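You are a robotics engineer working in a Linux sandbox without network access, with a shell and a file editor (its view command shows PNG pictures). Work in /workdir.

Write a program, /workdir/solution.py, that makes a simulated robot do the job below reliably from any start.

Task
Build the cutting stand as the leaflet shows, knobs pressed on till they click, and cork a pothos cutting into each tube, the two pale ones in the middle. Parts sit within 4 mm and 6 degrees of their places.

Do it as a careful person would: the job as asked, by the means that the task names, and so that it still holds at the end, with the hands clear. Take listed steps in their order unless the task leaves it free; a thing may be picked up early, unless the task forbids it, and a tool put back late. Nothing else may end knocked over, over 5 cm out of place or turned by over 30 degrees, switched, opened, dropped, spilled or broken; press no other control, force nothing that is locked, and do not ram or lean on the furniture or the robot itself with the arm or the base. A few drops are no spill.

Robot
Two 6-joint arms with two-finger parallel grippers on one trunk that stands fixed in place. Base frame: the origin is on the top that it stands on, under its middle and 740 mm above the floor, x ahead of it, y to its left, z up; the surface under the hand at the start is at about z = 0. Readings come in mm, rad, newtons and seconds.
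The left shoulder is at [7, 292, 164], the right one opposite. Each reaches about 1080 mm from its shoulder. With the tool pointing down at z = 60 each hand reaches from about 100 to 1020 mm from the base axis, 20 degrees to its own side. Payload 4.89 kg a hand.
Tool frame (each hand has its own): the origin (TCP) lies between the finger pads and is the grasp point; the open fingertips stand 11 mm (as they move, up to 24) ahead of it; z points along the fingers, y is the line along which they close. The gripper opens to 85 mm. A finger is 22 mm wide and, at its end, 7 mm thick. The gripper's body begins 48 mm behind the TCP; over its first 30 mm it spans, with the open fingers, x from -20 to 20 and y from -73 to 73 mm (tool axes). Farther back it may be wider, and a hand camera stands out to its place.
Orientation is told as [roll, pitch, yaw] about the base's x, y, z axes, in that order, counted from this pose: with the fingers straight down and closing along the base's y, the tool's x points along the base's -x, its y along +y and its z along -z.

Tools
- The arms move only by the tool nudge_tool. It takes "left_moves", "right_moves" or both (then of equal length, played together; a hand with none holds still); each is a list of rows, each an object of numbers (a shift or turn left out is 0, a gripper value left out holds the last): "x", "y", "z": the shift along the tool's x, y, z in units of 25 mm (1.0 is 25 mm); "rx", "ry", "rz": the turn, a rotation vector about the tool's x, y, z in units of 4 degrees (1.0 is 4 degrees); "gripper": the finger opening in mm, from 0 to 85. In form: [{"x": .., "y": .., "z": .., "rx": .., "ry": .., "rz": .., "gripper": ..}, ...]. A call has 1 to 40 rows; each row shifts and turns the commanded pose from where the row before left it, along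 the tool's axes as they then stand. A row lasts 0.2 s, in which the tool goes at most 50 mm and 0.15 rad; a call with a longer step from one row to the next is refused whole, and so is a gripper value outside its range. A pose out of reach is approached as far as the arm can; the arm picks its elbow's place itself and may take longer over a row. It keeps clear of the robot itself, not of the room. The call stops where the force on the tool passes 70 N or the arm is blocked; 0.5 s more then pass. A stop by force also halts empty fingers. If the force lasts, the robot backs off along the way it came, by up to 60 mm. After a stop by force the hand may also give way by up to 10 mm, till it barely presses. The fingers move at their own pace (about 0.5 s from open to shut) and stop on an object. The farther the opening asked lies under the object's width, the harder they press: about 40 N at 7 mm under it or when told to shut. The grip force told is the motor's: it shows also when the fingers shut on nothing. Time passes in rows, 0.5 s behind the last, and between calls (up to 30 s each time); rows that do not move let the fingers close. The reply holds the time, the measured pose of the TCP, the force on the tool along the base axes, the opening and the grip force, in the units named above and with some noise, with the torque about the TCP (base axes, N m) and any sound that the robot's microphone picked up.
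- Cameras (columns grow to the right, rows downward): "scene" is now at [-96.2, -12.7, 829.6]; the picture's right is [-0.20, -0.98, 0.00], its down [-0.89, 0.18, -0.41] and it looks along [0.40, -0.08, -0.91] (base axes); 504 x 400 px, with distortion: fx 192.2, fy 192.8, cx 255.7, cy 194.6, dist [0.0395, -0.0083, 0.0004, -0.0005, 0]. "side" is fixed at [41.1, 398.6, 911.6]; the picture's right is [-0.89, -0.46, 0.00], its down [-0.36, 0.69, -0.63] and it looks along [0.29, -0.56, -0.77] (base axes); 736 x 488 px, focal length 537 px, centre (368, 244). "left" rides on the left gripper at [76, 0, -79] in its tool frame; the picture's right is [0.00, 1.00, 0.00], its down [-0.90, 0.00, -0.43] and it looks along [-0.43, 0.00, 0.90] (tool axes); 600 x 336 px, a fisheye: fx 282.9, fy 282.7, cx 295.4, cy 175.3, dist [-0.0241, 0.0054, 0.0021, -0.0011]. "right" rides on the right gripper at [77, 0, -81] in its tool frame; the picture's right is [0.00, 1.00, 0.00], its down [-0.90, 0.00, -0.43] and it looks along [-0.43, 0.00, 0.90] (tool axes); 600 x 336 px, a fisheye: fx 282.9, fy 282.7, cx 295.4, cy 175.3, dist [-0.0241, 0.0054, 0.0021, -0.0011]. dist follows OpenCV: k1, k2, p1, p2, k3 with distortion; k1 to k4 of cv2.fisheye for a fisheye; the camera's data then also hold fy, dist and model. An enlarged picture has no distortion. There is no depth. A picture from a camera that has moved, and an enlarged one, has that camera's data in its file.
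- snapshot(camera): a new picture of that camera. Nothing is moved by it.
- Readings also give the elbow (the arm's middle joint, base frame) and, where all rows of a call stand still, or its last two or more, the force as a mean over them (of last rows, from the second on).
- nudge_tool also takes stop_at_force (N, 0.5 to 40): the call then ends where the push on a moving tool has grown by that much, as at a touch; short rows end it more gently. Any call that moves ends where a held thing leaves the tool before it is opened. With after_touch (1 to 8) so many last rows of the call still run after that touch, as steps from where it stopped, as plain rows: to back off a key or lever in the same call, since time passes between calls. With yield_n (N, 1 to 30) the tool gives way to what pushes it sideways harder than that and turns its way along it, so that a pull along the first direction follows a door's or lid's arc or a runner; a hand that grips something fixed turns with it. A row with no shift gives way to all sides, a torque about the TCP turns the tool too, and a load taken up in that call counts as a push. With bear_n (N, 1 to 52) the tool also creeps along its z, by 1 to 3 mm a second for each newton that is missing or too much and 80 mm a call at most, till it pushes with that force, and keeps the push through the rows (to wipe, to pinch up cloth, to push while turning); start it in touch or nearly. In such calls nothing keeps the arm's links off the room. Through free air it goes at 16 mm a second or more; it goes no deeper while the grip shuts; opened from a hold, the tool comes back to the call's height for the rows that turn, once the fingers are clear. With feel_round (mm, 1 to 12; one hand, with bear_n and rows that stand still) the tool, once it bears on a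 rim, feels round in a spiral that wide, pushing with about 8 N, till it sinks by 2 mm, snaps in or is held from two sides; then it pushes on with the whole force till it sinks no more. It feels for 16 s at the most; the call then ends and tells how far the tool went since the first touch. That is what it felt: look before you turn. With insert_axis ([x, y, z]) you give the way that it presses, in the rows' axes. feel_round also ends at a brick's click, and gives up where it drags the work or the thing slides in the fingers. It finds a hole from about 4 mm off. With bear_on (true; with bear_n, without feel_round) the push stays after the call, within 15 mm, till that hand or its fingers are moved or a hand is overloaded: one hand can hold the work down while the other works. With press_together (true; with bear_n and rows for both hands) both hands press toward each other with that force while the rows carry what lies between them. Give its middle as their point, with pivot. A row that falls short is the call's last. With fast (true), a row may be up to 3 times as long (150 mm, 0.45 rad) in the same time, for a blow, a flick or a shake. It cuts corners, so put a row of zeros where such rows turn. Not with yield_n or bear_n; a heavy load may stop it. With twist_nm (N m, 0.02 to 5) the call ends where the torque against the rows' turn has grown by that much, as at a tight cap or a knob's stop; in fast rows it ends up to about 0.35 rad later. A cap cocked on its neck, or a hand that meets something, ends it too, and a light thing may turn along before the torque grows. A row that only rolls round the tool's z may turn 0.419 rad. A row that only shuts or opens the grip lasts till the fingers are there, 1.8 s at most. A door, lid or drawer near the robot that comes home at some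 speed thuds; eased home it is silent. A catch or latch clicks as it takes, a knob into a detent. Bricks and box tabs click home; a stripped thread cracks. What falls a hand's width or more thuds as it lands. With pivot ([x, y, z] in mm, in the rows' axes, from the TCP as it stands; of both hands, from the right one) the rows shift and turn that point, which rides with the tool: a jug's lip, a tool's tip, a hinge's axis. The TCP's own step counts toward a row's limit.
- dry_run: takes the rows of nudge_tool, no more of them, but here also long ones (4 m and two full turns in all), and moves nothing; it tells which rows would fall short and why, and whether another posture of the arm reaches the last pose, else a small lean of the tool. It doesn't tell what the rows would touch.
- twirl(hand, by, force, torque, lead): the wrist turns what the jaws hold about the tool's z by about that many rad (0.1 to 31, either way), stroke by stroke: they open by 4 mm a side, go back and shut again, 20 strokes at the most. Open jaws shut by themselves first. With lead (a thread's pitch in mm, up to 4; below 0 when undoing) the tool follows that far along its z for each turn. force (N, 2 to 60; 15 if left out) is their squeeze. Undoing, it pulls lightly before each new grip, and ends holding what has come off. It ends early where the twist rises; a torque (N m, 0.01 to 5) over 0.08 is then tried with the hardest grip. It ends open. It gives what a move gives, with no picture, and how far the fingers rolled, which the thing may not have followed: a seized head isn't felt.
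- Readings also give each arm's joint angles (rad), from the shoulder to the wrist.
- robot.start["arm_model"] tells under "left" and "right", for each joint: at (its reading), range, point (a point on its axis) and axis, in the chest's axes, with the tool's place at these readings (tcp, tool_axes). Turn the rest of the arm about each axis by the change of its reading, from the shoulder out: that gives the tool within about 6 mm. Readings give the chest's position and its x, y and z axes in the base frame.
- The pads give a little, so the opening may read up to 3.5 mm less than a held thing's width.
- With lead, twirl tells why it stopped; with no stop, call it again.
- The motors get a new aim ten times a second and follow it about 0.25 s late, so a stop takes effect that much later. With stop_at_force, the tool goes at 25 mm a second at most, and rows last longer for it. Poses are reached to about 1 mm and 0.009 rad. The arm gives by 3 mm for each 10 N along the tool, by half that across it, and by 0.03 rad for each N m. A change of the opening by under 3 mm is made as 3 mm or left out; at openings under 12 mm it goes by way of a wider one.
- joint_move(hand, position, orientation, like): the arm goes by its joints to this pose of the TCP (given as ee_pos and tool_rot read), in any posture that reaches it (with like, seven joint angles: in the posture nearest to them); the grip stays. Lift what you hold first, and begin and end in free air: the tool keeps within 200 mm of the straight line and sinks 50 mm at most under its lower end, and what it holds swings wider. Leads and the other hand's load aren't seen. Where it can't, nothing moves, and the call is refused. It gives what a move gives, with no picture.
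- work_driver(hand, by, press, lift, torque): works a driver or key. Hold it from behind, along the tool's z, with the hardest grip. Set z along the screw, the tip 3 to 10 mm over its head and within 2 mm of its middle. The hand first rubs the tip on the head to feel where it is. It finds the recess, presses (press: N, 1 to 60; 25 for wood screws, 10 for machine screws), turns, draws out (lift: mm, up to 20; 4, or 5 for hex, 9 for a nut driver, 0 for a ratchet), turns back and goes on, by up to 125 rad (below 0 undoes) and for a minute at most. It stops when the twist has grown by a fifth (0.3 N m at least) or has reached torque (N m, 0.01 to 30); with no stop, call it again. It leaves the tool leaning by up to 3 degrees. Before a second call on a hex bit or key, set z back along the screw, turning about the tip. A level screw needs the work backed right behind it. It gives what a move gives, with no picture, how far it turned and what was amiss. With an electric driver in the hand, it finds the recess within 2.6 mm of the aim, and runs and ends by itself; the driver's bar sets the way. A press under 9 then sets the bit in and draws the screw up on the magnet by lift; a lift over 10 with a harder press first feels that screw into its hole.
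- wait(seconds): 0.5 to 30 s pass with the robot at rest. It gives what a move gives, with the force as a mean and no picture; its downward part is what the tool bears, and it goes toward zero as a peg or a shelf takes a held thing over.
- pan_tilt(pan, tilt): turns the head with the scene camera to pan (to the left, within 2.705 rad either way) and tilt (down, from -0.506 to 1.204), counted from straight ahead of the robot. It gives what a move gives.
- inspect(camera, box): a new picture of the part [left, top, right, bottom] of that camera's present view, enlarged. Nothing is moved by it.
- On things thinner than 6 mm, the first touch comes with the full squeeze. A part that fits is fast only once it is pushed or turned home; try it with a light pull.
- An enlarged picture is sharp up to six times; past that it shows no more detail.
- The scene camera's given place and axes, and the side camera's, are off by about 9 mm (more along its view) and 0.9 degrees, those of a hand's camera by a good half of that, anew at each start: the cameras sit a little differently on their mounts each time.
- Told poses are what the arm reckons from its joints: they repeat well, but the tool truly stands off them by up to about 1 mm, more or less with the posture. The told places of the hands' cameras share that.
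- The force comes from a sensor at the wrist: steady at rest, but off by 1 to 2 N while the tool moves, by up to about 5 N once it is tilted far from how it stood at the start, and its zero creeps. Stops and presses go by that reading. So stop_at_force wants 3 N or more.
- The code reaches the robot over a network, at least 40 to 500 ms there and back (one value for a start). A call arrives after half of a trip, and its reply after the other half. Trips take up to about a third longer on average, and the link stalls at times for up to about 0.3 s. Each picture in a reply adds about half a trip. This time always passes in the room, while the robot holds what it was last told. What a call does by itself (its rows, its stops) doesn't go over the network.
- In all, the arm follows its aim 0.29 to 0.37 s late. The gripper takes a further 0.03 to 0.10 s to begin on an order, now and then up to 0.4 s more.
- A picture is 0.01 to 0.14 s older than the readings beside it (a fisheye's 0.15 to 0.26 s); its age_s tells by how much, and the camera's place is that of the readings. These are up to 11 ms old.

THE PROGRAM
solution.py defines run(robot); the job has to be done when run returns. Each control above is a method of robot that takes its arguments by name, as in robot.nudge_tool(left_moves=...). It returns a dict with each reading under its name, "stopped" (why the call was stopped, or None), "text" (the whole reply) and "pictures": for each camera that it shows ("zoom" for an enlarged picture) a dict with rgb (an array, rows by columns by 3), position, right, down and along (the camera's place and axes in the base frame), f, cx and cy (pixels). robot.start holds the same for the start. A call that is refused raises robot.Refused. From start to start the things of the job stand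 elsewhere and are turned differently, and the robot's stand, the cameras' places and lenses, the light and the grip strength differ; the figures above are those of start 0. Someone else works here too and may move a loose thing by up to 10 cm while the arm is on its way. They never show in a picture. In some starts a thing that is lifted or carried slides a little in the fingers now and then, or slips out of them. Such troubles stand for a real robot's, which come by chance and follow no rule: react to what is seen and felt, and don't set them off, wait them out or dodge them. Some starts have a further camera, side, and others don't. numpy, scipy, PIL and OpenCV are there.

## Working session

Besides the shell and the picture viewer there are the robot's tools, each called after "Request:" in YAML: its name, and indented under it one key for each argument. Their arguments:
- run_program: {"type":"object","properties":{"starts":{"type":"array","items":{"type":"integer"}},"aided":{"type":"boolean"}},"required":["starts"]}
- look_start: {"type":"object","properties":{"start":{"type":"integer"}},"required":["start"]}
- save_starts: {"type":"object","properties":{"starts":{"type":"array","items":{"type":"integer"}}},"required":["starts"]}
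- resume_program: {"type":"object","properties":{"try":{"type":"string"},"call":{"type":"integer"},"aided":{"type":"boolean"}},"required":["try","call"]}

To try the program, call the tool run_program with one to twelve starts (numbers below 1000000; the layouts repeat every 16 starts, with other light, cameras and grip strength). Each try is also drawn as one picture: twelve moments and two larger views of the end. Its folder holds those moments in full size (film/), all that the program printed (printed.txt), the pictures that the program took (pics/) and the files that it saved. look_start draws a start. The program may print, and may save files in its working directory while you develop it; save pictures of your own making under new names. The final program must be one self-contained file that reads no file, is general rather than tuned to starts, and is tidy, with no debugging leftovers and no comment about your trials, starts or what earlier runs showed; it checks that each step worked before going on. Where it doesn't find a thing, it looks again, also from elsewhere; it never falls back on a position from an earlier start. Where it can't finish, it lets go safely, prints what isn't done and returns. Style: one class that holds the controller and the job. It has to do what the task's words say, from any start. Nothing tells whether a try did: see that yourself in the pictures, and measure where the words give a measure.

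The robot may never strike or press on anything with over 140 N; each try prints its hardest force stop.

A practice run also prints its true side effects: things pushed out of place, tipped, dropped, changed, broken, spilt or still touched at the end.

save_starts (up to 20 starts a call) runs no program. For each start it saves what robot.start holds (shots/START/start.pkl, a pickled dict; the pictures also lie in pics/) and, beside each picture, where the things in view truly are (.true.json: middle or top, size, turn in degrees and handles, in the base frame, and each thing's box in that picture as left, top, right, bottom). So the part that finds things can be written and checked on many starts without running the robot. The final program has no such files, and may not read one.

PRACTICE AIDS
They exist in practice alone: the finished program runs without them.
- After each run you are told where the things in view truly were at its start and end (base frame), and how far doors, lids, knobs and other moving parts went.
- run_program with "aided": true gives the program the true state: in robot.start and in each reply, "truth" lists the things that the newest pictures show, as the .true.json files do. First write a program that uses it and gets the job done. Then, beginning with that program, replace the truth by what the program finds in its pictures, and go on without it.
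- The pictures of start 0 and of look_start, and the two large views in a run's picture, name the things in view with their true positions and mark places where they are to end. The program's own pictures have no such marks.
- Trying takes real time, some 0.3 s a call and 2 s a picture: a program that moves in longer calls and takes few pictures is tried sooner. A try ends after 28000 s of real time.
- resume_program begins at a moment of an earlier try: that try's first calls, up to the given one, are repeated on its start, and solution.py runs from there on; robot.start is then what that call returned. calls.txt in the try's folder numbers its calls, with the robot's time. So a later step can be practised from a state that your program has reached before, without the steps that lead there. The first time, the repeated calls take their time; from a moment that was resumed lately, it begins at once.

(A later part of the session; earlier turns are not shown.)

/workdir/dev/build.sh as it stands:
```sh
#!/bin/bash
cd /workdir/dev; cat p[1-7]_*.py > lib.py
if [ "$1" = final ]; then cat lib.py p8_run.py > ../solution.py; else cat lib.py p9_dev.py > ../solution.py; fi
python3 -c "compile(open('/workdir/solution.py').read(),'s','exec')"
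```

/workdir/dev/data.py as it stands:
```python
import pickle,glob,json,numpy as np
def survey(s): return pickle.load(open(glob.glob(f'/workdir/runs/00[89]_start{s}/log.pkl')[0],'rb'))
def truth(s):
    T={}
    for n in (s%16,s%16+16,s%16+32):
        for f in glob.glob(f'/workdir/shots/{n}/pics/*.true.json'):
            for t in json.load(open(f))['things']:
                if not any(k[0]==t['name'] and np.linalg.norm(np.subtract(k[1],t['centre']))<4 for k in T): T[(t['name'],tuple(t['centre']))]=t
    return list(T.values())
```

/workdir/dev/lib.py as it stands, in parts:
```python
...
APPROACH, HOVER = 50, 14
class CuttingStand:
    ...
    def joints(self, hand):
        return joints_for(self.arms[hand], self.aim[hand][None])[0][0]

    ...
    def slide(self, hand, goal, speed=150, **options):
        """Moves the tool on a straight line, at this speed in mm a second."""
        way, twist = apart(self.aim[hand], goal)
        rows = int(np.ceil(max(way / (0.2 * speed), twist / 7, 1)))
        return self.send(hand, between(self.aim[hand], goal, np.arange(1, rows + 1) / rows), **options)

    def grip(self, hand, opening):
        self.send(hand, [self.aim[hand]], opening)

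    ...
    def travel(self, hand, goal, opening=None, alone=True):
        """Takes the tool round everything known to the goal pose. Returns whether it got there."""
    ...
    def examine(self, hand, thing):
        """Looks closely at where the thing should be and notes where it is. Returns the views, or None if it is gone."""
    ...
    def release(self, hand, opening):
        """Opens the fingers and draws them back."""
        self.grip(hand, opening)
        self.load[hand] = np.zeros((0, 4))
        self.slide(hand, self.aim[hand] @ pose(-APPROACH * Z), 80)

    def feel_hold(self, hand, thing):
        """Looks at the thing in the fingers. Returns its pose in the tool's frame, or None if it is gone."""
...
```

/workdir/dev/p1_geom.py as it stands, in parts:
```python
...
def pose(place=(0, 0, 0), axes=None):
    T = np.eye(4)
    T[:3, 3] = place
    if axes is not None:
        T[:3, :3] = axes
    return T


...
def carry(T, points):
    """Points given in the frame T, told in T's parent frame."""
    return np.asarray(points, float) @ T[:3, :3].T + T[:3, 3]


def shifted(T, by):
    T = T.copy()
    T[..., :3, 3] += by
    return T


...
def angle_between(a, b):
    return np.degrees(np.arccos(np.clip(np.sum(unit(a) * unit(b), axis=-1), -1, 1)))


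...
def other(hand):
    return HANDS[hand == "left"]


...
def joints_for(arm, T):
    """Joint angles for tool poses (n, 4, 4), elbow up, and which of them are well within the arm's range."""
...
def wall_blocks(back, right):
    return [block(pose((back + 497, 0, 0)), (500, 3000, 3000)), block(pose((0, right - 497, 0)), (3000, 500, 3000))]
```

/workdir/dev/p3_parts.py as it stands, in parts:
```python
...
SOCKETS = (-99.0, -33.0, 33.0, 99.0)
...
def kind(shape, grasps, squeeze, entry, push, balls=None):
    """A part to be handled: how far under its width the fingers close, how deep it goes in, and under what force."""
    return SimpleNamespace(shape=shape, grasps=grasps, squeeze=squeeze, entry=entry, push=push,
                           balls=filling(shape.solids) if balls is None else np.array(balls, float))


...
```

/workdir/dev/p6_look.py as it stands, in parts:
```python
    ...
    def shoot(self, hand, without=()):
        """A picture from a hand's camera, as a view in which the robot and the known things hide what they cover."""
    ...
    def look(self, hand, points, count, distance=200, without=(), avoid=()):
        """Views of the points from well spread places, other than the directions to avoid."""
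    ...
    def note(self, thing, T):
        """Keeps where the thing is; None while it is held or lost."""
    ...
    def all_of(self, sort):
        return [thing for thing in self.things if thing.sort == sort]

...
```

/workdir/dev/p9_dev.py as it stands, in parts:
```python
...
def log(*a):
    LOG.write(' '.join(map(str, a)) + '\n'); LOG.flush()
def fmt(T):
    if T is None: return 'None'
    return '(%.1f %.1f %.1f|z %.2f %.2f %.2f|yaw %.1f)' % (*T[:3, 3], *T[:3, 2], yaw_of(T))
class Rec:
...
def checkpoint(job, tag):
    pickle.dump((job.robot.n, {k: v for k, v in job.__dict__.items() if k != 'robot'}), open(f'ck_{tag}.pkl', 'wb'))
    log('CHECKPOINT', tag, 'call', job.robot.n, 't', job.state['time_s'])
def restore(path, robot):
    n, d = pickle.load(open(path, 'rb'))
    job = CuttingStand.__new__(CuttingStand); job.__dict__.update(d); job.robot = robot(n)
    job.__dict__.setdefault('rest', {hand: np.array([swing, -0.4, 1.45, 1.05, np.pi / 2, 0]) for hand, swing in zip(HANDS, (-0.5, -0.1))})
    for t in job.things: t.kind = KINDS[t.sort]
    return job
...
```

```bash
cd /workdir/dev; cat p5_motion.py p6_look.py
```

```text
# ---------------------------------------------------------------- the robot at work

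APPROACH, HOVER = 50, 14


class CuttingStand:
    """The controller of both arms, and the job."""

    def __init__(self, robot):
        self.robot, self.state = robot, robot.start
        self.arms = {hand: make_arm(hand, robot.start) for hand in HANDS}
        self.aim = {hand: self.tool(hand) for hand in HANDS}
        self.opening = {hand: 85.0 for hand in HANDS}
        self.load = {hand: np.zeros((0, 4)) for hand in HANDS}
        self.mount = {hand: np.linalg.inv(self.tool(hand)) @ told_camera(robot.start["pictures"][hand]) for hand in HANDS}
        self.eye = {hand: SimpleNamespace(fix=np.eye(4), cast=None) for hand in HANDS}
        self.blocks = {"trunk": trunk_blocks(self.arms.values()), "top": [block(pose(-500 * Z), (3000, 3000, 500))],
                       "unseen": [block(pose((510, 0, 0)), (220, 900, 200)), block(pose((680, 0, 0)), (70, 900, 268))]}
        self.rest = {hand: np.array([swing, -0.4, 1.45, 1.05, np.pi / 2, 0]) for hand, swing in zip(HANDS, (-0.5, -0.1))}
        self.random = np.random.default_rng(0)
        self.things, self.plinth, self.holder, self.rack = [], None, None, None

    # ------------------------------------------------------------ moving

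    def tool(self, hand):
        axes = Rotation.from_euler("xyz", self.state[hand + "_tool_rot"]).as_matrix() @ FINGERS_DOWN
        return pose(self.state[hand + "_ee_pos"], axes)

    def force(self, hand):
        return np.array(self.state[hand + "_wrist_force"])

    def width(self, hand):
        return self.state[hand + "_grip_width"]

    def joints(self, hand):
        return joints_for(self.arms[hand], self.aim[hand][None])[0][0]

    def send(self, hand, poses, opening=None, **options):
        """Plays tool poses, one a row. Returns why the robot stopped early, or None."""
        rows, last = [], self.aim[hand]
        for T in poses:
            shift = last[:3, :3].T @ (T[:3, 3] - last[:3, 3]) / 25
            spin = np.degrees(Rotation.from_matrix(last[:3, :3].T @ T[:3, :3]).as_rotvec()) / 4
            rows.append(dict(zip(("x", "y", "z", "rx", "ry", "rz"), map(float, (*shift, *spin)))))
            last = T
        if opening is not None:
            rows[0]["gripper"] = self.opening[hand] = float(opening)
        for first in range(0, len(rows), 40):
            self.state = self.robot.nudge_tool(**{hand + "_moves": rows[first:first + 40]}, **options)
            if self.state["stopped"]:
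                break
        off, twist = apart(last, self.tool(hand))
        drifted = self.state["stopped"] or off > 2.5 or twist > 1.2
        self.aim[hand] = self.tool(hand) if drifted else last.copy()
        return self.state["stopped"]

    def slide(self, hand, goal, speed=150, **options):
        """Moves the tool on a straight line, at this speed in mm a second."""
        way, twist = apart(self.aim[hand], goal)
        rows = int(np.ceil(max(way / (0.2 * speed), twist / 7, 1)))
        return self.send(hand, between(self.aim[hand], goal, np.arange(1, rows + 1) / rows), **options)

    def grip(self, hand, opening):
        self.send(hand, [self.aim[hand]], opening)

    def obstacles(self, without=()):
        return [b for name, blocks in self.blocks.items() if name not in without for b in blocks]

    def obstacles_for(self, hand, without=()):
        """What a hand has to keep clear of while the other arm is at rest."""
        return self.obstacles(without) + self.arm_blocks(other(hand), self.rest[other(hand)])

    def arm_blocks(self, hand, Q):
        T, joints = arm_at(self.arms[hand], Q[None])
        blocks = [rod(a[0], b[0], radius + 20) for a, b, radius, _ in arm_rods(self.arms[hand], joints)]
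        return blocks + [block(T[0] @ pose((20, 0, -65)), (70, 65, 85), 25)]

    def clearance(self, hand, Q, balls, blocks):
        """How far the arm and the balls on its tool stay from the blocks and the arm, for each row of joint angles."""
        T, joints = arm_at(self.arms[hand], Q)
        rods = arm_rods(self.arms[hand], joints)
        (centres, radii), at = arm_balls(rods), placed_balls(T, balls)
        upper, wrist = rods[0][3] + rods[1][3], rods[-1][3]
        least = np.minimum(gap(at, balls[:, 3], blocks), gap(centres[:, upper:], radii[upper:] + 8, blocks))
        foreign = [b for b in blocks if not any(b is own for own in self.blocks["trunk"])]
        least = np.minimum(least, 5 * gap(centres[:, :upper], radii[:upper] + 8, foreign))
        for a, b, radius, _ in rods[:2] + rods[3:4]:
            least = np.minimum(least, rod_gap(at, balls[:, 3], a, b, radius + 10))
        for a, b, radius, _ in rods[:2]:
            least = np.minimum(least, rod_gap(centres[:, -wrist:], radii[-wrist:], a, b, radius + 12))
        return least

    def room_at(self, hand, T, balls, blocks):
        """The clearance at each of the tool poses; far below zero where a pose is out of reach."""
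        Q, reached = joints_for(self.arms[hand], T)
        room = np.full(len(T), -1e3)
        if reached.any():
            room[reached] = self.clearance(hand, Q[reached], balls, blocks)
        return room

    def route(self, hand, goal, opening):
        """Joint angles, closely spaced, along a free way to the goal pose; None if no way is found."""
        arm, start = self.arms[hand], self.aim[hand]
        (first, last), (_, reached) = joints_for(arm, np.stack([start, goal]))
        if not reached:
            return None
        balls = np.vstack([pad_balls(opening), hand_balls(opening), self.load[hand]])
        blocks = self.obstacles() + self.arm_blocks(other(hand), self.joints(other(hand)))
        ends = self.clearance(hand, np.stack([first, last]), balls, blocks)
        if ends[1] < -3:
            return None

        def free(corners):
            Q = np.vstack([np.linspace(a, b, int(np.abs((b - a) * (60, 60, 45, 30, 25, 16)).max()) + 2)
                           for a, b in zip(corners, corners[1:])])
            T = arm_at(arm, Q)[0]
            gone = np.r_[0, np.cumsum(np.linalg.norm(np.diff(T[:, :3, 3], axis=0), axis=1))]
            wanted = np.minimum(25, np.minimum(ends[0] + 0.1 * gone, ends[1] + 0.1 * (gone[-1] - gone))) - 1.5
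            return Q if np.all(self.clearance(hand, Q, balls, blocks) >= wanted) else None

        def ways():
            for up in sorted(itertools.product((0, 50, 110, 190, 300), repeat=2), key=sum):
                Q, reached = joints_for(arm, np.stack([shifted(start, up[0] * Z), shifted(goal, up[1] * Z)]))
                if reached[1] and (reached[0] or not up[0]):
                    yield [first, *Q, last]
            for _ in range(250):
                poses = np.stack([shifted(T, self.random.uniform((-60, -120, 0), (200, 120, 300))) for T in (start, goal)])
                Q, reached = joints_for(arm, poses)
                middle = np.array([Q[:, 0].mean(), -0.1, 1.5, 1.4, np.pi / 2, Q[:, 5].mean()])
                if reached.all():
                    yield [first, *Q, last]
                    yield [first, Q[0], middle, Q[1], last]

        return next((Q for Q in map(free, ways()) if Q is not None), None)

    def travel(self, hand, goal, opening=None, alone=True):
        """Takes the tool round everything known to the goal pose. Returns whether it got there."""
        if alone:
            self.park(other(hand))
        Q = self.route(hand, goal, min(max(opening or 0, self.width(hand)), 85))
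        if Q is None:
            return False
        T = arm_at(self.arms[hand], Q)[0]
        spins = Rotation.from_matrix(T[:-1, :3, :3].transpose(0, 2, 1) @ T[1:, :3, :3]).magnitude()
        steps = np.maximum(np.linalg.norm(np.diff(T[:, :3, 3], axis=0), axis=1) / 45, spins / 0.135)
        gone = np.r_[0, np.cumsum(np.maximum(steps, np.abs(np.diff(Q, axis=0)).max(1) / 0.2) + 1e-9)]
        rows = np.arange(int(np.ceil(gone[-1])) + 2)
        pace = np.minimum(1, np.minimum(rows + 1, len(rows) - rows) / 3)
        marks = np.cumsum(pace) / pace.sum() * gone[-1]
        poses = arm_at(self.arms[hand], np.column_stack([np.interp(marks, gone, q) for q in Q.T]))[0]
        poses[-1] = goal
        stopped = self.send(hand, [*poses, goal], opening)
        off, twist = apart(goal, self.tool(hand))
        return not stopped and off < 4 and twist < 2

    def park(self, hand):
        """Folds the arm up on its own side, if it isn't there yet."""
        rest = arm_at(self.arms[hand], self.rest[hand][None])[0][0]
        return apart(rest, self.aim[hand])[0] < 5 or self.travel(hand, rest, alone=False)

    # ------------------------------------------------------------ looking

    def screens(self, without=()):
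        """The blocks that hide what lies behind them."""
        solid = [name for name in self.blocks if name.split()[0] in ("trunk", "leaflet", "holder", "rack", "plinth", "upright", "rail")]
        return [b for name in solid if name not in without for b in self.blocks[name]]

    def shoot(self, hand, without=()):
        """A picture from a hand's camera, as a view in which the robot and the known things hide what they cover."""
        picture = self.robot.inspect(camera=hand, box=ZOOM)["pictures"]["zoom"]
        hidden = []
        for side in HANDS:
            centres, radii = arm_balls(arm_rods(self.arms[side], arm_at(self.arms[side], self.joints(side)[None])[1]))
            opening = min(self.width(side), 85)
            balls = np.vstack([pad_balls(opening), hand_balls(opening)[7 * (side == hand):]])
            hidden += [np.column_stack([centres[0], radii + 12])[:-4 if side == hand else None],
                       np.column_stack([carry(self.tool(side), balls[:, :3]), balls[:, 3] + 2])]
        view = make_view(picture, self.eye[hand], hidden)
        veil(view, self.screens(without))
        return view

    def tool_for_view(self, hand, target, distance, yaw, lean=0.0, heading=0.0):
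        """The tool pose from which the camera looks at the target, leaning by that much from straight down."""
        axes = turn(Z, heading) @ turn(Y, lean) @ turn(Z, yaw - heading) @ np.column_stack([Y, X, -Z])
        return pose(np.asarray(target, float) - distance * axes[:, 2], axes) @ np.linalg.inv(self.mount[hand])

    def viewpoints(self, hand, points, distance, without):
        """Tool poses with a view of the points: the poses, the directions of view and how good each view is."""
        target, arm = points.mean(0), self.arms[hand]
        slants = [(0, 0), *itertools.product((22, 42, 60), range(0, 360, 30))]
        options = np.array([(far, yaw, *slant) for far in (0, 70, 160) for yaw in range(0, 360, 45) for slant in slants])
        poses = np.stack([self.tool_for_view(hand, target, distance + far, *rest) for far, *rest in options])
        free = self.room_at(hand, poses, np.vstack([pad_balls(85), hand_balls(85)]), self.obstacles_for(hand)) > 25
        poses, options = poses[free], options[free]
        eyes, Q = (poses @ self.mount[hand])[:, :3, 3], joints_for(arm, poses)[0]
        centres, radii = arm_balls(arm_rods(arm, arm_at(arm, Q)[1])[:4])
        screens, seen = self.screens(without) + self.arm_blocks(other(hand), self.rest[other(hand)])[:2], np.zeros(len(poses))
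        for point in points:
            seen += (hits(point, eyes - point, screens) > 1) & (rod_gap(centres, radii, eyes, point + 0 * eyes, 10) > 0)
        return poses, unit(target - eyes), seen / len(points) - options[:, 0] / 900 - (options[:, 2] / 130) ** 2

    def look(self, hand, points, count, distance=200, without=(), avoid=()):
        """Views of the points from well spread places, other than the directions to avoid."""
        poses, ways, merit = self.viewpoints(hand, points, distance, without)
        Q, views, avoid = joints_for(self.arms[hand], poses)[0], [], list(avoid)
        for _ in range(min(count + 3, len(poses))):
            spread = np.min([angle_between(ways, way) for way in avoid] + [np.full(len(ways), 50)], 0)
            best = np.argmax(merit + spread / 70 - 0.06 * np.abs(Q - self.joints(hand)).max(1))
            if merit[best] > 0 and self.travel(hand, poses[best], 85):
                views.append(self.shoot(hand, without))
                avoid.append(ways[best])
            merit[best] = -9
            if len(views) == count:
                break
        return views

    def nearer_hand(self, place):
        return "left" if place[1] > 0 else "right"

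    def add(self, name, T, shade=None):
        thing = SimpleNamespace(name=f"{name} {len(self.things)}", sort=name, kind=KINDS[name], shade=shade, T=None, seat=None)
        self.things.append(thing)
        self.note(thing, T)
        return thing

    def note(self, thing, T):
        """Keeps where the thing is; None while it is held or lost."""
        if T is not None and thing.sort == "cutting":
            T = self.in_holder(T) if self.in_holder(T) is not None else pose(T[:3, 3], axes_along(T[:3, 2], Z))
        thing.T = T
        if T is None:
            self.blocks[thing.name] = []
        else:
            self.blocks[thing.name] = cutting_blocks(T) if thing.sort == "cutting" else boxes(thing.kind.shape, T)

    def in_holder(self, T):
        """The pose of a cutting that stands in a hole of the holder, if T is near one."""
        for x in HOLDER_HOLES:
            if np.linalg.norm(T[:3, 3] - carry(self.holder, (x, 0, 102))) < 26 and T[2, 2] > 0.9:
                return self.holder @ pose((x, 0, 102))
        return None

    def all_of(self, sort):
        return [thing for thing in self.things if thing.sort == sort]

    def note_plinth(self, T):
        self.plinth = T if T[1, 0] > 0 else T @ flat_pose(0, 0, 0, 180)
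        self.blocks["plinth"] = boxes(PLINTH, self.plinth)

    def survey(self):
        """Looks over the whole top with both hands, sets their cameras right and finds the large things."""
        stations = {"right": ((480, -330, 520, 0), (230, -330, 520, 0), (200, -90, 520, 40), (450, -70, 520, 0),
                              (300, -20, 400, -75), (300, -20, 380, 90)),
                    "left": ((430, 100, 520, 0), (400, 320, 520, 0), (170, 220, 520, -40), (300, 20, 400, 75),
                             (300, 20, 380, -90))}
        seen = {hand: [] for hand in HANDS}
        for hand in HANDS:
            for x, y, distance, yaw in stations[hand]:
                if self.travel(hand, self.tool_for_view(hand, (x, y, 0), distance, yaw), 85):
                    seen[hand].append(self.shoot(hand))
        views = seen["left"] + seen["right"]
        boards = [(shape, matches(shape, views)[0][1]) for shape in (PLINTH, RAIL)]
        for hand in HANDS:
            boards = list(zip((PLINTH, RAIL), calibrate(self.eye[hand], seen[hand], boards)))
        self.note_plinth(boards[0][1])
        self.add("rail", boards[1][1])
        leaflet = matches(LEAFLET, views, ((380, 680), (-300, 250)), turns=(-15, 15))[0][1]
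        self.blocks["leaflet"] = leaflet_blocks(leaflet)
        self.blocks["other kit"] = leaflet_blocks(flat_pose(475, 520, 0, 0) @ pose(np.zeros(3)))
        self.blocks["walls"] = find_walls(views)
        self.holder, self.rack = (locate(shape, views)[0][1] for shape in (HOLDER, RACK))
        self.blocks["holder"], self.blocks["rack"] = boxes(HOLDER, self.holder), boxes(RACK, self.rack)
        for x in RACK_HOLES:
            self.add("tube", self.rack @ pose((x, 0, 6)))
        for view in views:
            veil(view, self.screens(["rail 0"]))
        for _, T in locate(UPRIGHT, views, 2):
            self.add("upright", T)
        self.blocks["unseen"] = [block(pose((330, -250, 0)), (400, 420, 70)), block(self.holder, (180, 60, 205))]
        for hand in HANDS[::-1]:
            marks = carry(self.plinth, [(x, 0, 28) for x in SOCKETS])
            seen[hand] += self.look(hand, marks, 4, 250, ["plinth", "rail 0"])
            self.note_plinth(calibrate(self.eye[hand], seen[hand], boards, (3, 2, 2))[0])
            if hand == "right":
                seen[hand] += self.look(hand, carry(self.holder, [(x, y, 25) for x in (-130, 0, 130) for y in (-45, 45)]), 4, 340)
        views = seen["left"] + seen["right"]
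        for share, T in locate(KNOB, views, 2, rests=KNOB.rests[:1]):
            if share > 0.55:
                self.add("knob", T)
        standing = [self.holder @ pose((x, 0, 102)) for x in HOLDER_HOLES]
        for _, T in find_cuttings(views, ((0, 660), (-520, 180)), standing)[:4]:
            self.add("cutting", T, shade_of(T, views))
        del self.blocks["unseen"]
        return views
```

```bash
cd /workdir/dev; cat p7_job.py p9_dev.py script.py off.py fake.py
```

```text
    # ------------------------------------------------------------ planning a grasp

    def ease(self, hand, poses, way, without):
        """How freely the open hand comes to each pose along its fingers, from 0 to 2; far below if it doesn't."""
        pads, body = np.vstack([pad_balls(way.opening), pad_balls(way.width)]), hand_balls(way.opening)
        blocks, top = self.obstacles_for(hand, [*without, "top"]), self.blocks["top"]
        alive, room = np.flatnonzero(gap(placed_balls(poses, pads), pads[:, 3], top) > 1), np.full(len(poses), -9.0)
        tips = rest = np.full(len(alive), 1e3)
        for back in (0, 22, APPROACH):
            T = poses[alive] @ pose(-back * Z)
            tips = np.minimum(tips, gap(placed_balls(T, pads), pads[:, 3], blocks))
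            rest = np.minimum(rest, self.room_at(hand, T, body, blocks + top))
            free = (tips > 0.5) & (rest > 1.5)
            alive, tips, rest = alive[free], tips[free], rest[free]
        room[alive] = np.minimum(tips, 6) / 6 + np.minimum(rest, 24) / 24
        return room

    def way_out(self, hand, thing, grasp, way):
        """Shifts that lift the thing from among its neighbours, and how much it would brush against them."""
        balls, blocks = thing.kind.balls, self.obstacles_for(hand, [thing.name, "top"])
        rise = 105 if thing.T[2, 2] > 0.9 and thing.sort == "cutting" else 60
        hand_itself, best = np.vstack([pad_balls(way.width), hand_balls(way.width)]), (None, 9.0)
        sideways = [turn(Z, a) @ unit(thing.T[:3, 2] * (1, 1, 0) + 1e-3 * X) for a in range(0, 360, 45)]
        for slide in [0 * X] + [far * aside + 3 * Z for far in (25, 55, 95) for aside in sideways]:
            path = np.vstack([np.linspace(0 * X, slide, 5), np.linspace(slide, slide + rise * Z, 9)])
            at = (carry(thing.T, balls[:, :3]) + path[:, None]).reshape(-1, 1, 3)
            depth = np.maximum(balls[:, 3] - gap(at, np.zeros(1), blocks).reshape(len(path), -1), 0)
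            cost = np.maximum(depth - depth[0], 0).max(0).sum() / 15 + np.linalg.norm(slide) / 150
            if cost < best[1] and self.room_at(hand, shifted(np.tile(grasp, (len(path), 1, 1)), path), hand_itself, blocks).min() > 0:
                best = ([slide, slide + rise * Z], cost)
            if best[1] < 0.2:
                break
        return best

    def plan(self, thing, goal=None, hands=HANDS):
        """The best grasp by which a hand takes the thing and, if a goal pose is given, sets it there."""
        options = []
        for hand, way in itertools.product(hands, thing.kind.grasps):
            takes = thing.T @ way.poses
            take = self.ease(hand, takes, way, [thing.name])
            if thing.sort == "cutting":
                balls = np.vstack([pad_balls(way.opening), hand_balls(way.opening)])
                take += np.minimum(gap(placed_balls(takes, balls), balls[:, 3], self.blocks[thing.name][-1:]), 0) / 15
            take -= way.cost + 0.3 * (1 + takes[:, 2, 2])
            put, puts = np.zeros(1), [None]
            if goal is not None and take.max() > -5:
                puts = goal @ way.poses
                put = self.ease(hand, puts, way, [thing.name])
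                over = self.room_at(hand, shifted(puts, (thing.kind.entry + HOVER) * Z), hand_balls(way.width), self.obstacles_for(hand))
                put = np.where(over > 3, put, -9)
            options.append(SimpleNamespace(hand=hand, way=way, score=take.max() + put.max(), take=takes[take.argmax()],
                                           held=np.linalg.inv(way.poses[take.argmax()]), puts=puts, put_ease=put))
        options = sorted((option for option in options if option.score > -4), key=lambda option: -option.score)[:6]
        for option in options:
            option.lift, brushing = self.way_out(option.hand, thing, option.take, option.way)
            option.score -= brushing
        return max((option for option in options if option.lift), key=lambda option: option.score, default=None)

    # ------------------------------------------------------------ taking and holding

    def marks_of(self, thing):
        """Points of the thing that a view should show."""
        if thing.sort == "cutting":
            return carry(thing.T, np.outer((-70, -35, 0, 8, 12), Z) + (0, 0, 0))
        corners = np.vstack(thing.kind.shape.solids)
        return carry(thing.T, np.linspace(corners.min(0), corners.max(0), 7)[1:-1])

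    def refit(self, thing, views, T, reaches=(8, 4, 2)):
        if thing.sort == "cutting":
            return fit_cutting(T, views, reaches)
        return fit(thing.kind.shape, T, views, ON_TOP, reaches)

    def examine(self, hand, thing):
        """Looks closely at where the thing should be and notes where it is. Returns the views, or None if it is gone."""
        if thing.sort == "tube":
            return []
        distance = 300 if thing.sort == "rail" else 190
        views = self.look(hand, self.marks_of(thing), 3 if thing.sort == "cutting" else 2, distance, [thing.name])
        T, share = self.refit(thing, views, thing.T)
        log('  examine', thing.name, fmt(T), round(share, 2), np.round(apart(T, thing.T), 1))
        if share < 0.5:
            return None
        self.note(thing, T)
        return views

    def pick(self, thing, plan):
        """Takes the thing by the planned grasp and lifts it. Returns whether the hand holds it."""
        hand, way = plan.hand, plan.way
        near = plan.take @ pose(-APPROACH * Z)
        if not self.travel(hand, near, way.opening):
            return False
        self.shoot(hand, [thing.name])
        if self.slide(hand, plan.take, 25, stop_at_force=10):
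            self.slide(hand, near, 60)
            return False
        self.grip(hand, way.width - thing.kind.squeeze)
        if abs(self.width(hand) - way.width + 1) > 4:
            self.grip(hand, way.opening)
            self.slide(hand, near, 60)
            return False
        self.note(thing, None)
        thing.held = plan.held
        self.load[hand] = np.column_stack([carry(plan.held, thing.kind.balls[:, :3]), thing.kind.balls[:, 3]])
        self.shoot(hand)
        for shift in plan.lift:
            if shift.any():
                self.slide(hand, shifted(plan.take, shift), 70)
        return True

    def release(self, hand, opening):
        """Opens the fingers and draws them back."""
        self.grip(hand, opening)
        self.load[hand] = np.zeros((0, 4))
        self.slide(hand, self.aim[hand] @ pose(-APPROACH * Z), 80)

    def feel_hold(self, hand, thing):
        """Looks at the thing in the fingers. Returns its pose in the tool's frame, or None if it is gone."""
        view, tool = self.shoot(hand), self.tool(hand)
        if thing.sort == "tube":
            return thing.held
        freedom = np.zeros((6, 4))
        freedom[:3, :3], freedom[3:, 3] = tool[:3, :3], tool[:3, 1]
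        veil(view, [])
        if thing.sort == "cutting":
            T, share = fit_cutting(tool @ thing.held, [view], (5, 3, 2), freedom)
        else:
            T, share = fit(thing.kind.shape, tool @ thing.held, [view], freedom, (5, 3, 2, 1.5))
        held = np.linalg.inv(tool) @ T
        log('  hold', thing.name, round(share, 2), np.round(held[:3, 3] - thing.held[:3, 3], 2),
            np.round(Rotation.from_matrix(held[:3, :3] @ thing.held[:3, :3].T).as_rotvec(degrees=True), 2))
        return thing.held

    def insert(self, thing, plan):
        hand, entry = plan.hand, thing.kind.entry
        Q = joints_for(self.arms[hand], plan.puts)[0]
        put = plan.puts[np.argmax(plan.put_ease - 0.03 * np.abs(Q - self.joints(hand)).sum(1))]
        seat = put @ plan.held
        if not self.travel(hand, shifted(put, (entry + HOVER) * Z)):
            return False
        put = seat @ np.linalg.inv(self.feel_hold(hand, thing))
        self.slide(hand, shifted(put, (entry + 4) * Z), 40)
        self.slide(hand, shifted(put, -3 * Z), 10 if entry < 40 else 25, stop_at_force=8)
        log('  left to go', round(self.tool(hand)[2, 3] - put[2, 3], 1))
        self.note(thing, seat)
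        return put


# ---------------------------------------------------------------- DEV ONLY
import pickle, sys, time, os, json, traceback
LOG = None
def log(*a):
    LOG.write(' '.join(map(str, a)) + '\n'); LOG.flush()
def fmt(T):
    if T is None: return 'None'
    return '(%.1f %.1f %.1f|z %.2f %.2f %.2f|yaw %.1f)' % (*T[:3, 3], *T[:3, 2], yaw_of(T))
class Rec:
    def __init__(s, robot, n0):
        s.r, s.n, s.start, s.Refused, s.out = robot, n0, robot.start, robot.Refused, open('replies.pkl', 'wb')
    def __getattr__(s, name):
        def call(**k):
            rep = getattr(s.r, name)(**k); s.n += 1
            pickle.dump((s.n, name, k, rep), s.out); s.out.flush()
            if name == 'nudge_tool':
                h = 'left' if 'left_moves' in k else 'right'
                o = {a: b for a, b in k.items() if 'moves' not in a}
                if o or rep['stopped'] or 'sound' in rep['text'] or 'click' in rep['text'] or 'gripper' in k[h + '_moves'][0] and len(k[h + '_moves']) == 1:
                    extra = [l for l in rep['text'].split('\n') if not l.startswith(('left_', 'right_', 'time_s', 'chest', 'head pan')) and 'joints allow' not in l]
                    log(f'   #{s.n}', h[0], len(k[h + '_moves']), o, rep[h + '_ee_pos'], 'F', rep[h + '_wrist_force'], 'w', rep[h + '_grip_width'], rep[h + '_finger_force'], ' / '.join(extra).replace("the force on the tool changed by as much as was asked; the commanded pose now lies on the row's line, as far along as the tool got", 'FORCE')[:330])
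            return rep
        return call
def checkpoint(job, tag):
    pickle.dump((job.robot.n, {k: v for k, v in job.__dict__.items() if k != 'robot'}), open(f'ck_{tag}.pkl', 'wb'))
    log('CHECKPOINT', tag, 'call', job.robot.n, 't', job.state['time_s'])
def restore(path, robot):
    n, d = pickle.load(open(path, 'rb'))
    job = CuttingStand.__new__(CuttingStand); job.__dict__.update(d); job.robot = robot(n)
    job.__dict__.setdefault('rest', {hand: np.array([swing, -0.4, 1.45, 1.05, np.pi / 2, 0]) for hand, swing in zip(HANDS, (-0.5, -0.1))})
    for t in job.things: t.kind = KINDS[t.sort]
    return job
def run(robot):
    global LOG
    LOG = open('log.txt', 'w'); t0 = time.time()
    env = dict(globals()); env['robot'] = robot
    try:
        exec(compile(open('/workdir/dev/script.py').read(), 'script', 'exec'), env)
    except Exception:
        log(traceback.format_exc()); print(traceback.format_exc()[-900:])
    log('real', round(time.time() - t0))
job=restore('/workdir/runs/013_start5/ck_tube4.pkl',lambda n:Rec(robot,n))
job.blocks['walls']=wall_blocks(739,-589)
for u,x in zip(job.all_of('tube'),SOCKETS): job.note(u,job.plinth@pose((x,0,10)))
for u in job.things: job.note(u,u.T)
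ALL=KINDS['cutting'].grasps
def do(t,tilt,steps):
    KINDS['cutting'].grasps=[w for w in ALL if round(angle_between(w.poses[0][:3,2],-Z))==tilt]
    plan=job.plan(t); job.examine(plan.hand,t); plan=job.plan(t,None,[plan.hand]); h=plan.hand
    log(t.name,h,'take',fmt(plan.take),'in thing',np.round(np.linalg.inv(plan.held)[:3,3],1))
    near=plan.take@pose(-50*Z)
    job.travel(h,near,plan.way.opening); job.slide(h,plan.take,25,stop_at_force=10)
    for w in steps:
        job.grip(h,w); job.shoot(h)
    job.grip(h,plan.way.opening); job.slide(h,near,60); job.shoot(h)
C=job.all_of('cutting')
do(C[1],72,(36,33,30,27,24))
do(C[0],90,(30,27,24,21,18,15))
do(C[2],90,(30,27,24,21))
# offline preamble: loads the built program
import sys; sys.path.insert(0,'/workdir/dev')
exec(compile(open('/workdir/solution.py').read(),'/workdir/solution.py','exec'))
from mont import mont
from data import *
LOG=sys.stdout
def show(view,gamma=0.7): return (255*(np.clip(view.rgb[...,::-1],0,255)/255.)**gamma*(0.6+0.4*view.seen[...,None])).astype('u1').copy()
def dots(im,uv,col,sc=1):
    for u in np.round((uv+0.5)*sc-0.5).astype(int):
        if 0<=u[0]<im.shape[1] and 0<=u[1]<im.shape[0]: im[u[1],u[0]]=col
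def replies(run):
    out=[]; f=open(glob.glob(f'/workdir/runs/{run}*/replies.pkl')[0],'rb')
    try:
        while 1: out.append(pickle.load(f))
    except EOFError: return out
import pickle,numpy as np,copy
from scipy.spatial.transform import Rotation as Rot
R0=np.diag([-1.,1,-1])
class Fake:
    class Refused(Exception): pass
    def __init__(s,n):
        s.start=pickle.load(open(f'/workdir/shots/{n}/start.pkl','rb')); s.st=dict(s.start)
    def nudge_tool(s,left_moves=None,right_moves=None,**k):
        s.st=dict(s.st)
        for h,m in (('left',left_moves),('right',right_moves)):
            if not m: continue
            p=np.array(s.st[h+'_ee_pos']); R=Rot.from_euler('xyz',s.st[h+'_tool_rot']).as_matrix()@R0
            for r in m:
                d=25*np.array([r.get(a,0) for a in 'xyz']); w=np.radians(4)*np.array([r.get('r'+a,0) for a in 'xyz'])
                assert np.linalg.norm(d)<=50 and np.linalg.norm(w)<=0.15,(d,w)
                p=p+R@d; R=R@Rot.from_rotvec(w).as_matrix(); s.st['time_s']+=0.2
                if 'gripper' in r: s.st[h+'_grip_width']=r['gripper']
            s.st[h+'_ee_pos']=list(p); s.st[h+'_tool_rot']=list(Rot.from_matrix(R@R0).as_euler('xyz'))
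        s.st['time_s']+=0.5
        return s.st
    def inspect(s,**k): return {'pictures':{'zoom':None}}
```

```bash
cd /workdir; ls runs; ls runs/015_start5 runs/015_start5/pics | head -60; cat runs/015_start5/log.txt | head -60; cat dev/data.py dev/mont.py
```

```text
003_start6
004_start6
005_start3
006_start19
007_start4
008_start0
008_start1
008_start2
008_start4
008_start5
008_start7
008_start8
008_start9
009_start10
009_start11
009_start12
009_start13
009_start14
009_start15
009_start3
009_start6
010_start5
011_start5
012_start5
013_start5
014_start5
015_start5
runs/015_start5:
calls.txt
film
film.png
log.txt
pics
printed.txt
replies.pkl
solution.py

runs/015_start5/pics:
262_zoom.json
262_zoom.png
265_zoom.json
265_zoom.png
267_zoom.json
267_zoom.png
269_zoom.json
269_zoom.png
274_zoom.json
274_zoom.png
276_zoom.json
276_zoom.png
278_zoom.json
278_zoom.png
280_zoom.json
280_zoom.png
282_zoom.json
282_zoom.png
285_zoom.json
285_zoom.png
289_zoom.json
289_zoom.png
291_zoom.json
291_zoom.png
293_zoom.json
293_zoom.png
297_zoom.json
297_zoom.png
299_zoom.json
299_zoom.png
301_zoom.json
301_zoom.png
303_zoom.json
303_zoom.png
306_zoom.json
306_zoom.png
308_zoom.json
308_zoom.png
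311_zoom.json
311_zoom.png
314_zoom.json
314_zoom.png
  examine cutting 10 (173.2 16.4 13.5|z -0.60 0.79 0.10|yaw -53.2) 0.86 [0.5 0.7]
cutting 10 right take (166.7 25.0 27.4|z 0.13 -0.17 -0.98|yaw -52.6) in thing [12.7 -0.  12.1]
   #227 r 10 {'stop_at_force': 10} [167.0, 24.1, 26.6] F [-0.5, 0.3, 0.3] w 49.1 0.0 
   #228 r 1 {} [167.0, 24.2, 26.6] F [-0.4, -0.2, 0.1] w 36.3 0.0 
   #230 r 1 {} [167.0, 24.1, 26.5] F [-0.1, 0.2, 0.2] w 33.1 0.2 
   #232 r 1 {} [167.0, 24.1, 26.5] F [-0.5, 0.0, 0.2] w 30.4 0.1 
   #234 r 1 {} [166.9, 24.1, 26.4] F [-0.3, 0.0, 0.4] w 27.3 0.1 
   #236 r 1 {} [166.9, 24.2, 26.6] F [-0.5, 0.3, 0.9] w 24.2 2.4 
   #238 r 1 {} [166.9, 24.2, 26.5] F [-0.4, -0.1, 0.3] w 49.5 0.0 
  examine cutting 9 (434.7 -385.9 13.3|z 0.24 -0.97 0.10|yaw 103.5) 0.9 [1.1 0.3]
cutting 9 left take (436.3 -392.4 27.4|z 0.02 -0.09 -1.00|yaw -76.2) in thing [13.3 -0.   8. ]
   #249 l 10 {'stop_at_force': 10} [436.7, -392.2, 27.3] F [0.4, 0.7, 0.5] w 49.1 0.0 
   #250 l 1 {} [436.3, -392.4, 27.2] F [0.4, 0.8, 0.6] w 30.0 0.1 
   #252 l 1 {} [436.3, -392.4, 27.2] F [0.2, 0.5, 0.7] w 27.3 0.1 
   #254 l 1 {} [436.3, -392.4, 27.3] F [0.1, 0.7, 0.6] w 24.2 2.5 
   #256 l 1 {} [435.9, -392.5, 27.6] F [0.7, 0.4, 0.4] w 21.8 2.4 stopped in row 1 (left hand): the held thing left the tool; the commanded pose is now the measured one
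   #258 l 1 {} [435.9, -392.5, 27.8] F [0.7, 0.6, 0.6] w 18.7 1.4 stopped in row 1 (left hand): the held thing left the tool; the commanded pose is now the measured one
   #260 l 1 {} [435.8, -392.5, 27.8] F [0.7, 0.6, 0.8] w 16.4 5.2 
   #262 l 1 {} [435.8, -392.5, 27.8] F [0.8, 0.4, 0.6] w 48.8 0.1 
  examine cutting 11 (5.0 -149.4 10.3|z 0.89 0.39 -0.25|yaw 23.7) 0.86 [ 3.9 20.8]
Traceback (most recent call last):
  File "solution.py", line 1346, in run
    exec(compile(open('/workdir/dev/script.py').read(), 'script', 'exec'), env)
    ~~~~^^^^^^^^^^^^^^^^^^^^^^^^^^^^^^^^^^^^^^^^^^^^^^^^^^^^^^^^^^^^^^^^^^^^^^^
  File "script", line 18, in <module>
  File "script", line 8, in do
AttributeError: 'NoneType' object has no attribute 'hand'

real 114
import pickle,glob,json,numpy as np
def survey(s): return pickle.load(open(glob.glob(f'/workdir/runs/00[89]_start{s}/log.pkl')[0],'rb'))
def truth(s):
    T={}
    for n in (s%16,s%16+16,s%16+32):
        for f in glob.glob(f'/workdir/shots/{n}/pics/*.true.json'):
            for t in json.load(open(f))['things']:
                if not any(k[0]==t['name'] and np.linalg.norm(np.subtract(k[1],t['centre']))<4 for k in T): T[(t['name'],tuple(t['centre']))]=t
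    return list(T.values())
import cv2,sys,numpy as np
def mont(ims,out,cols=3,w=None):
    ims=[cv2.imread(i) if isinstance(i,str) else i for i in ims]
    if w: ims=[cv2.resize(i,(w,int(i.shape[0]*w/i.shape[1])),interpolation=cv2.INTER_AREA if w<i.shape[1] else cv2.INTER_CUBIC) for i in ims]
    H=max(i.shape[0] for i in ims); W=max(i.shape[1] for i in ims)
    rows=(len(ims)+cols-1)//cols
    M=np.zeros((rows*H,cols*W,3),np.uint8)
    for k,i in enumerate(ims):
        if i.ndim==2: i=cv2.cvtColor(i,cv2.COLOR_GRAY2BGR)
        M[k//cols*H:k//cols*H+i.shape[0],k%cols*W:k%cols*W+i.shape[1]]=i
    cv2.imwrite(out,M)
if __name__=='__main__':
    mont(sys.argv[4:],sys.argv[1],int(sys.argv[2]),int(sys.argv[3]) or None)
```

View /workdir/start0/pics/000_side.png

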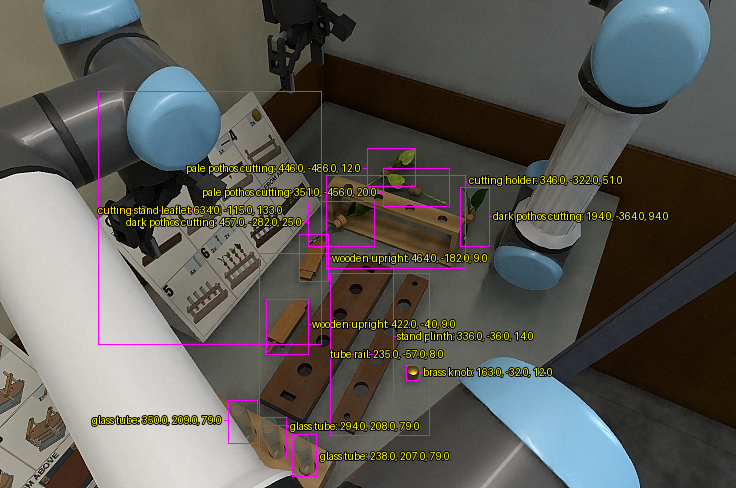

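```bash
cd /workdir/dev; cat > script.py <<'EOF'
job=restore('/workdir/runs/013_start5/ck_tube4.pkl',lambda n:Rec(robot,n))
job.blocks['walls']=wall_blocks(739,-589)
for u,x in zip(job.all_of('tube'),SOCKETS): job.note(u,job.plinth@pose((x,0,10)))
for u in job.things: job.note(u,u.T)
C=job.all_of('cutting')
for c in C: log(c.name,c.shade,fmt(c.T))
t=C[1]
goal=job.plinth@pose((SOCKETS[3],0,155))
plan=job.plan(t,goal); job.examine(plan.hand,t); plan=job.plan(t,goal,[plan.hand]); h=plan.hand
log(t.name,h,'take',fmt(plan.take),'in thing',np.round(np.linalg.inv(plan.held)[:3,3],1), angle_between(plan.held[:3,2],-Z))
near=plan.take@pose(-50*Z)
job.travel(h,near,plan.way.opening); job.slide(h,plan.take,25,stop_at_force=10)
for w in (30,27,24): job.grip(h,w)
job.shoot(h)
job.note(t,None); t.held=plan.held
job.load[h]=np.column_stack([carry(plan.held,t.kind.balls[:,:3]),t.kind.balls[:,3]])
for shift in plan.lift:
    if shift.any(): job.slide(h,shifted(plan.take,shift),70)
job.shoot(h); job.feel_hold(h,t)
Q=joints_for(job.arms[h],plan.puts)[0]
put=plan.puts[np.argmax(plan.put_ease-0.03*np.abs(Q-job.joints(h)).sum(1))]
log('put',fmt(put))
log(job.travel(h,shifted(put,(88+HOVER)*Z)))
job.feel_hold(h,t)
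job.put,job.h,job.t=put,h,t
checkpoint(job,'hover')
o=other(h)
job.slide(h,shifted(put,70*Z),25,stop_at_force=4); job.shoot(h)
job.slide(h,shifted(put,20*Z),25,stop_at_force=4); job.shoot(h)
checkpoint(job,'in20')
for z in (14,11,8,6,4,2,0,-2):
    job.slide(h,shifted(put,z*Z),10,stop_at_force=6); job.shoot(h)
job.release(h,45); job.shoot(h)
job.note(t,goal)
job.look(h,carry(goal,np.outer((-20,0,20),Z)),2,170)
EOF
./build.sh
```

```text
(no output)
```

Request:
resume_program:
  try: "013_start5"
  call: 218

```text
start 5: the program ran to its end; ended at 546 s after 44 calls; force stops 0; side effects: none; picture: runs/016_start5/film.png
truly, at the start (base frame, mm): stand plinth middle [359.0, 38.0, 14.0], turned -92.0 degrees; wooden upright middle [457.0, 126.0, 9.0], turned 78.0 degrees; wooden upright middle [468.0, -29.0, 9.0], turned -83.0 degrees; tube rail middle [252.0, 51.0, 8.0], turned -86.0 degrees; glass tube middle [339.0, 330.0, 79.0], turned 95.0 degrees; glass tube middle [395.0, 333.0, 79.0], turned 92.0 degrees; glass tube middle [451.0, 335.0, 79.0], turned 92.0 degrees; glass tube middle [507.0, 338.0, 79.0], turned 92.0 degrees; dark pothos cutting middle [11.0, -146.0, 14.0], turned -74.0 degrees; pale pothos cutting middle [247.0, -229.0, 101.0], turned 168.0 degrees; pale pothos cutting middle [430.0, -387.0, 12.0], turned -166.0 degrees; dark pothos cutting middle [170.0, 20.0, 14.0], turned 29.0 degrees; brass knob middle [191.0, 260.0, 12.0], turned -50.0 degrees; brass knob middle [36.0, 123.0, 12.0], turned 33.0 degrees; board stack leaflet middle [628.0, 610.0, 133.0], turned -90.0 degrees; cutting holder middle [287.0, -237.0, 51.0], turned -101.0 degrees
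truly, at the end (base frame, mm): stand plinth middle [359.0, 38.0, 14.0], turned -92.0 degrees; wooden upright middle [365.0, 193.0, 76.0], turned 88.0 degrees; wooden upright middle [353.0, -117.0, 76.0], turned -92.0 degrees; tube rail middle [359.0, 38.0, 121.0], turned -92.0 degrees; glass tube middle [355.0, -62.0, 83.0], turned 46.0 degrees; glass tube middle [356.0, 5.0, 83.0], turned 43.0 degrees; glass tube middle [360.0, 70.0, 83.0], turned 118.0 degrees; glass tube middle [362.0, 136.0, 83.0], turned 58.0 degrees; dark pothos cutting middle [11.0, -146.0, 14.0], turned -74.0 degrees; pale pothos cutting middle [247.0, -229.0, 101.0], turned 168.0 degrees; pale pothos cutting middle [430.0, -387.0, 12.0], turned -166.0 degrees; dark pothos cutting middle [362.0, 136.0, 159.0], turned -158.0 degrees; brass knob middle [353.0, -117.0, 140.0], turned -113.0 degrees; brass knob middle [365.0, 192.0, 141.0], turned 82.0 degrees; cutting stand leaflet middle [608.0, -23.0, 133.0], turned -90.0 degrees; tube holder middle [423.0, 334.0, 21.0], turned -88.0 degrees
```

```bash
cd /workdir; cat runs/016_start5/log.txt | cut -c1-260; ls runs/016_start5/pics/*.png | wc -l; cd runs/016_start5/pics; python3 /workdir/dev/mont.py /workdir/v/m.png 5 380 $(ls *.png | tail -n +4)
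```

```text
cutting 9 pale (435.4 -385.9 12.5|z 0.23 -0.97 0.09|yaw 103.5)
cutting 10 dark (173.1 16.1 14.0|z -0.60 0.80 0.11|yaw -53.1)
cutting 11 dark (2.0 -150.2 12.7|z 0.91 0.41 0.11|yaw -155.5)
cutting 12 pale (251.4 -231.5 102.0|z 0.00 0.00 1.00|yaw 168.6)
  examine cutting 10 (172.8 16.2 13.7|z -0.60 0.80 0.09|yaw -53.1) 0.88 [0.4 0.7]
cutting 10 left take (165.7 33.6 33.3|z -0.06 -0.32 -0.94|yaw 131.6) in thing [17.8  4.8 20. ] 71.99999999996523
   #226 l 10 {'stop_at_force': 10} [165.5, 33.8, 32.7] F [0.3, 0.2, 0.0] w 49.1 0.1 
   #227 l 1 {} [165.6, 33.9, 32.9] F [0.6, 0.1, 0.0] w 30.0 0.0 
   #228 l 1 {} [165.6, 33.9, 32.9] F [0.6, -0.2, -0.3] w 27.3 0.0 
   #229 l 1 {} [165.6, 33.9, 32.9] F [0.3, -0.1, -0.2] w 24.2 2.8 
  hold cutting 10 0.72 [-8.75  0.19  7.79] [-0.   -0.86  0.  ]
put (344.1 136.9 175.0|z 0.95 -0.04 -0.31|yaw -2.3)
True
  hold cutting 10 0.71 [-6.82  0.61  6.87] [ 0.   -0.92 -0.  ]
CHECKPOINT hover call 235 t 507.7
   #236 l 7 {'stop_at_force': 4} [344.7, 135.7, 244.5] F [0.8, 0.9, -2.6] w 24.2 2.8 
   #238 l 10 {'stop_at_force': 4} [344.1, 135.9, 195.1] F [0.3, 0.9, -3.1] w 24.2 2.2 
CHECKPOINT in20 call 239 t 513.9
   #240 l 3 {'stop_at_force': 6} [344.0, 135.7, 188.4] F [0.0, 0.7, -3.0] w 24.2 2.3 
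   #242 l 2 {'stop_at_force': 6} [344.1, 135.9, 185.5] F [0.6, 0.4, -2.3] w 24.2 2.2 
   #244 l 2 {'stop_at_force': 6} [344.1, 135.8, 182.6] F [0.8, 1.2, -2.6] w 24.2 2.6 
   #246 l 1 {'stop_at_force': 6} [344.1, 135.9, 180.6] F [0.7, 1.4, -2.8] w 24.2 2.1 
   #248 l 1 {'stop_at_force': 6} [344.0, 135.6, 178.4] F [0.5, 1.4, -2.6] w 24.2 2.6 
   #250 l 1 {'stop_at_force': 6} [344.1, 135.8, 176.4] F [0.5, 0.9, -2.9] w 24.2 2.3 
   #252 l 1 {'stop_at_force': 6} [344.0, 135.8, 175.1] F [0.7, 1.4, -0.2] w 23.8 2.9 
   #254 l 1 {'stop_at_force': 6} [344.2, 136.8, 173.3] F [0.7, 0.9, -0.2] w 23.8 3.1 
   #256 l 1 {} [344.2, 136.8, 173.1] F [1.0, 0.8, -3.0] w 44.9 0.2 
real 92
21
```

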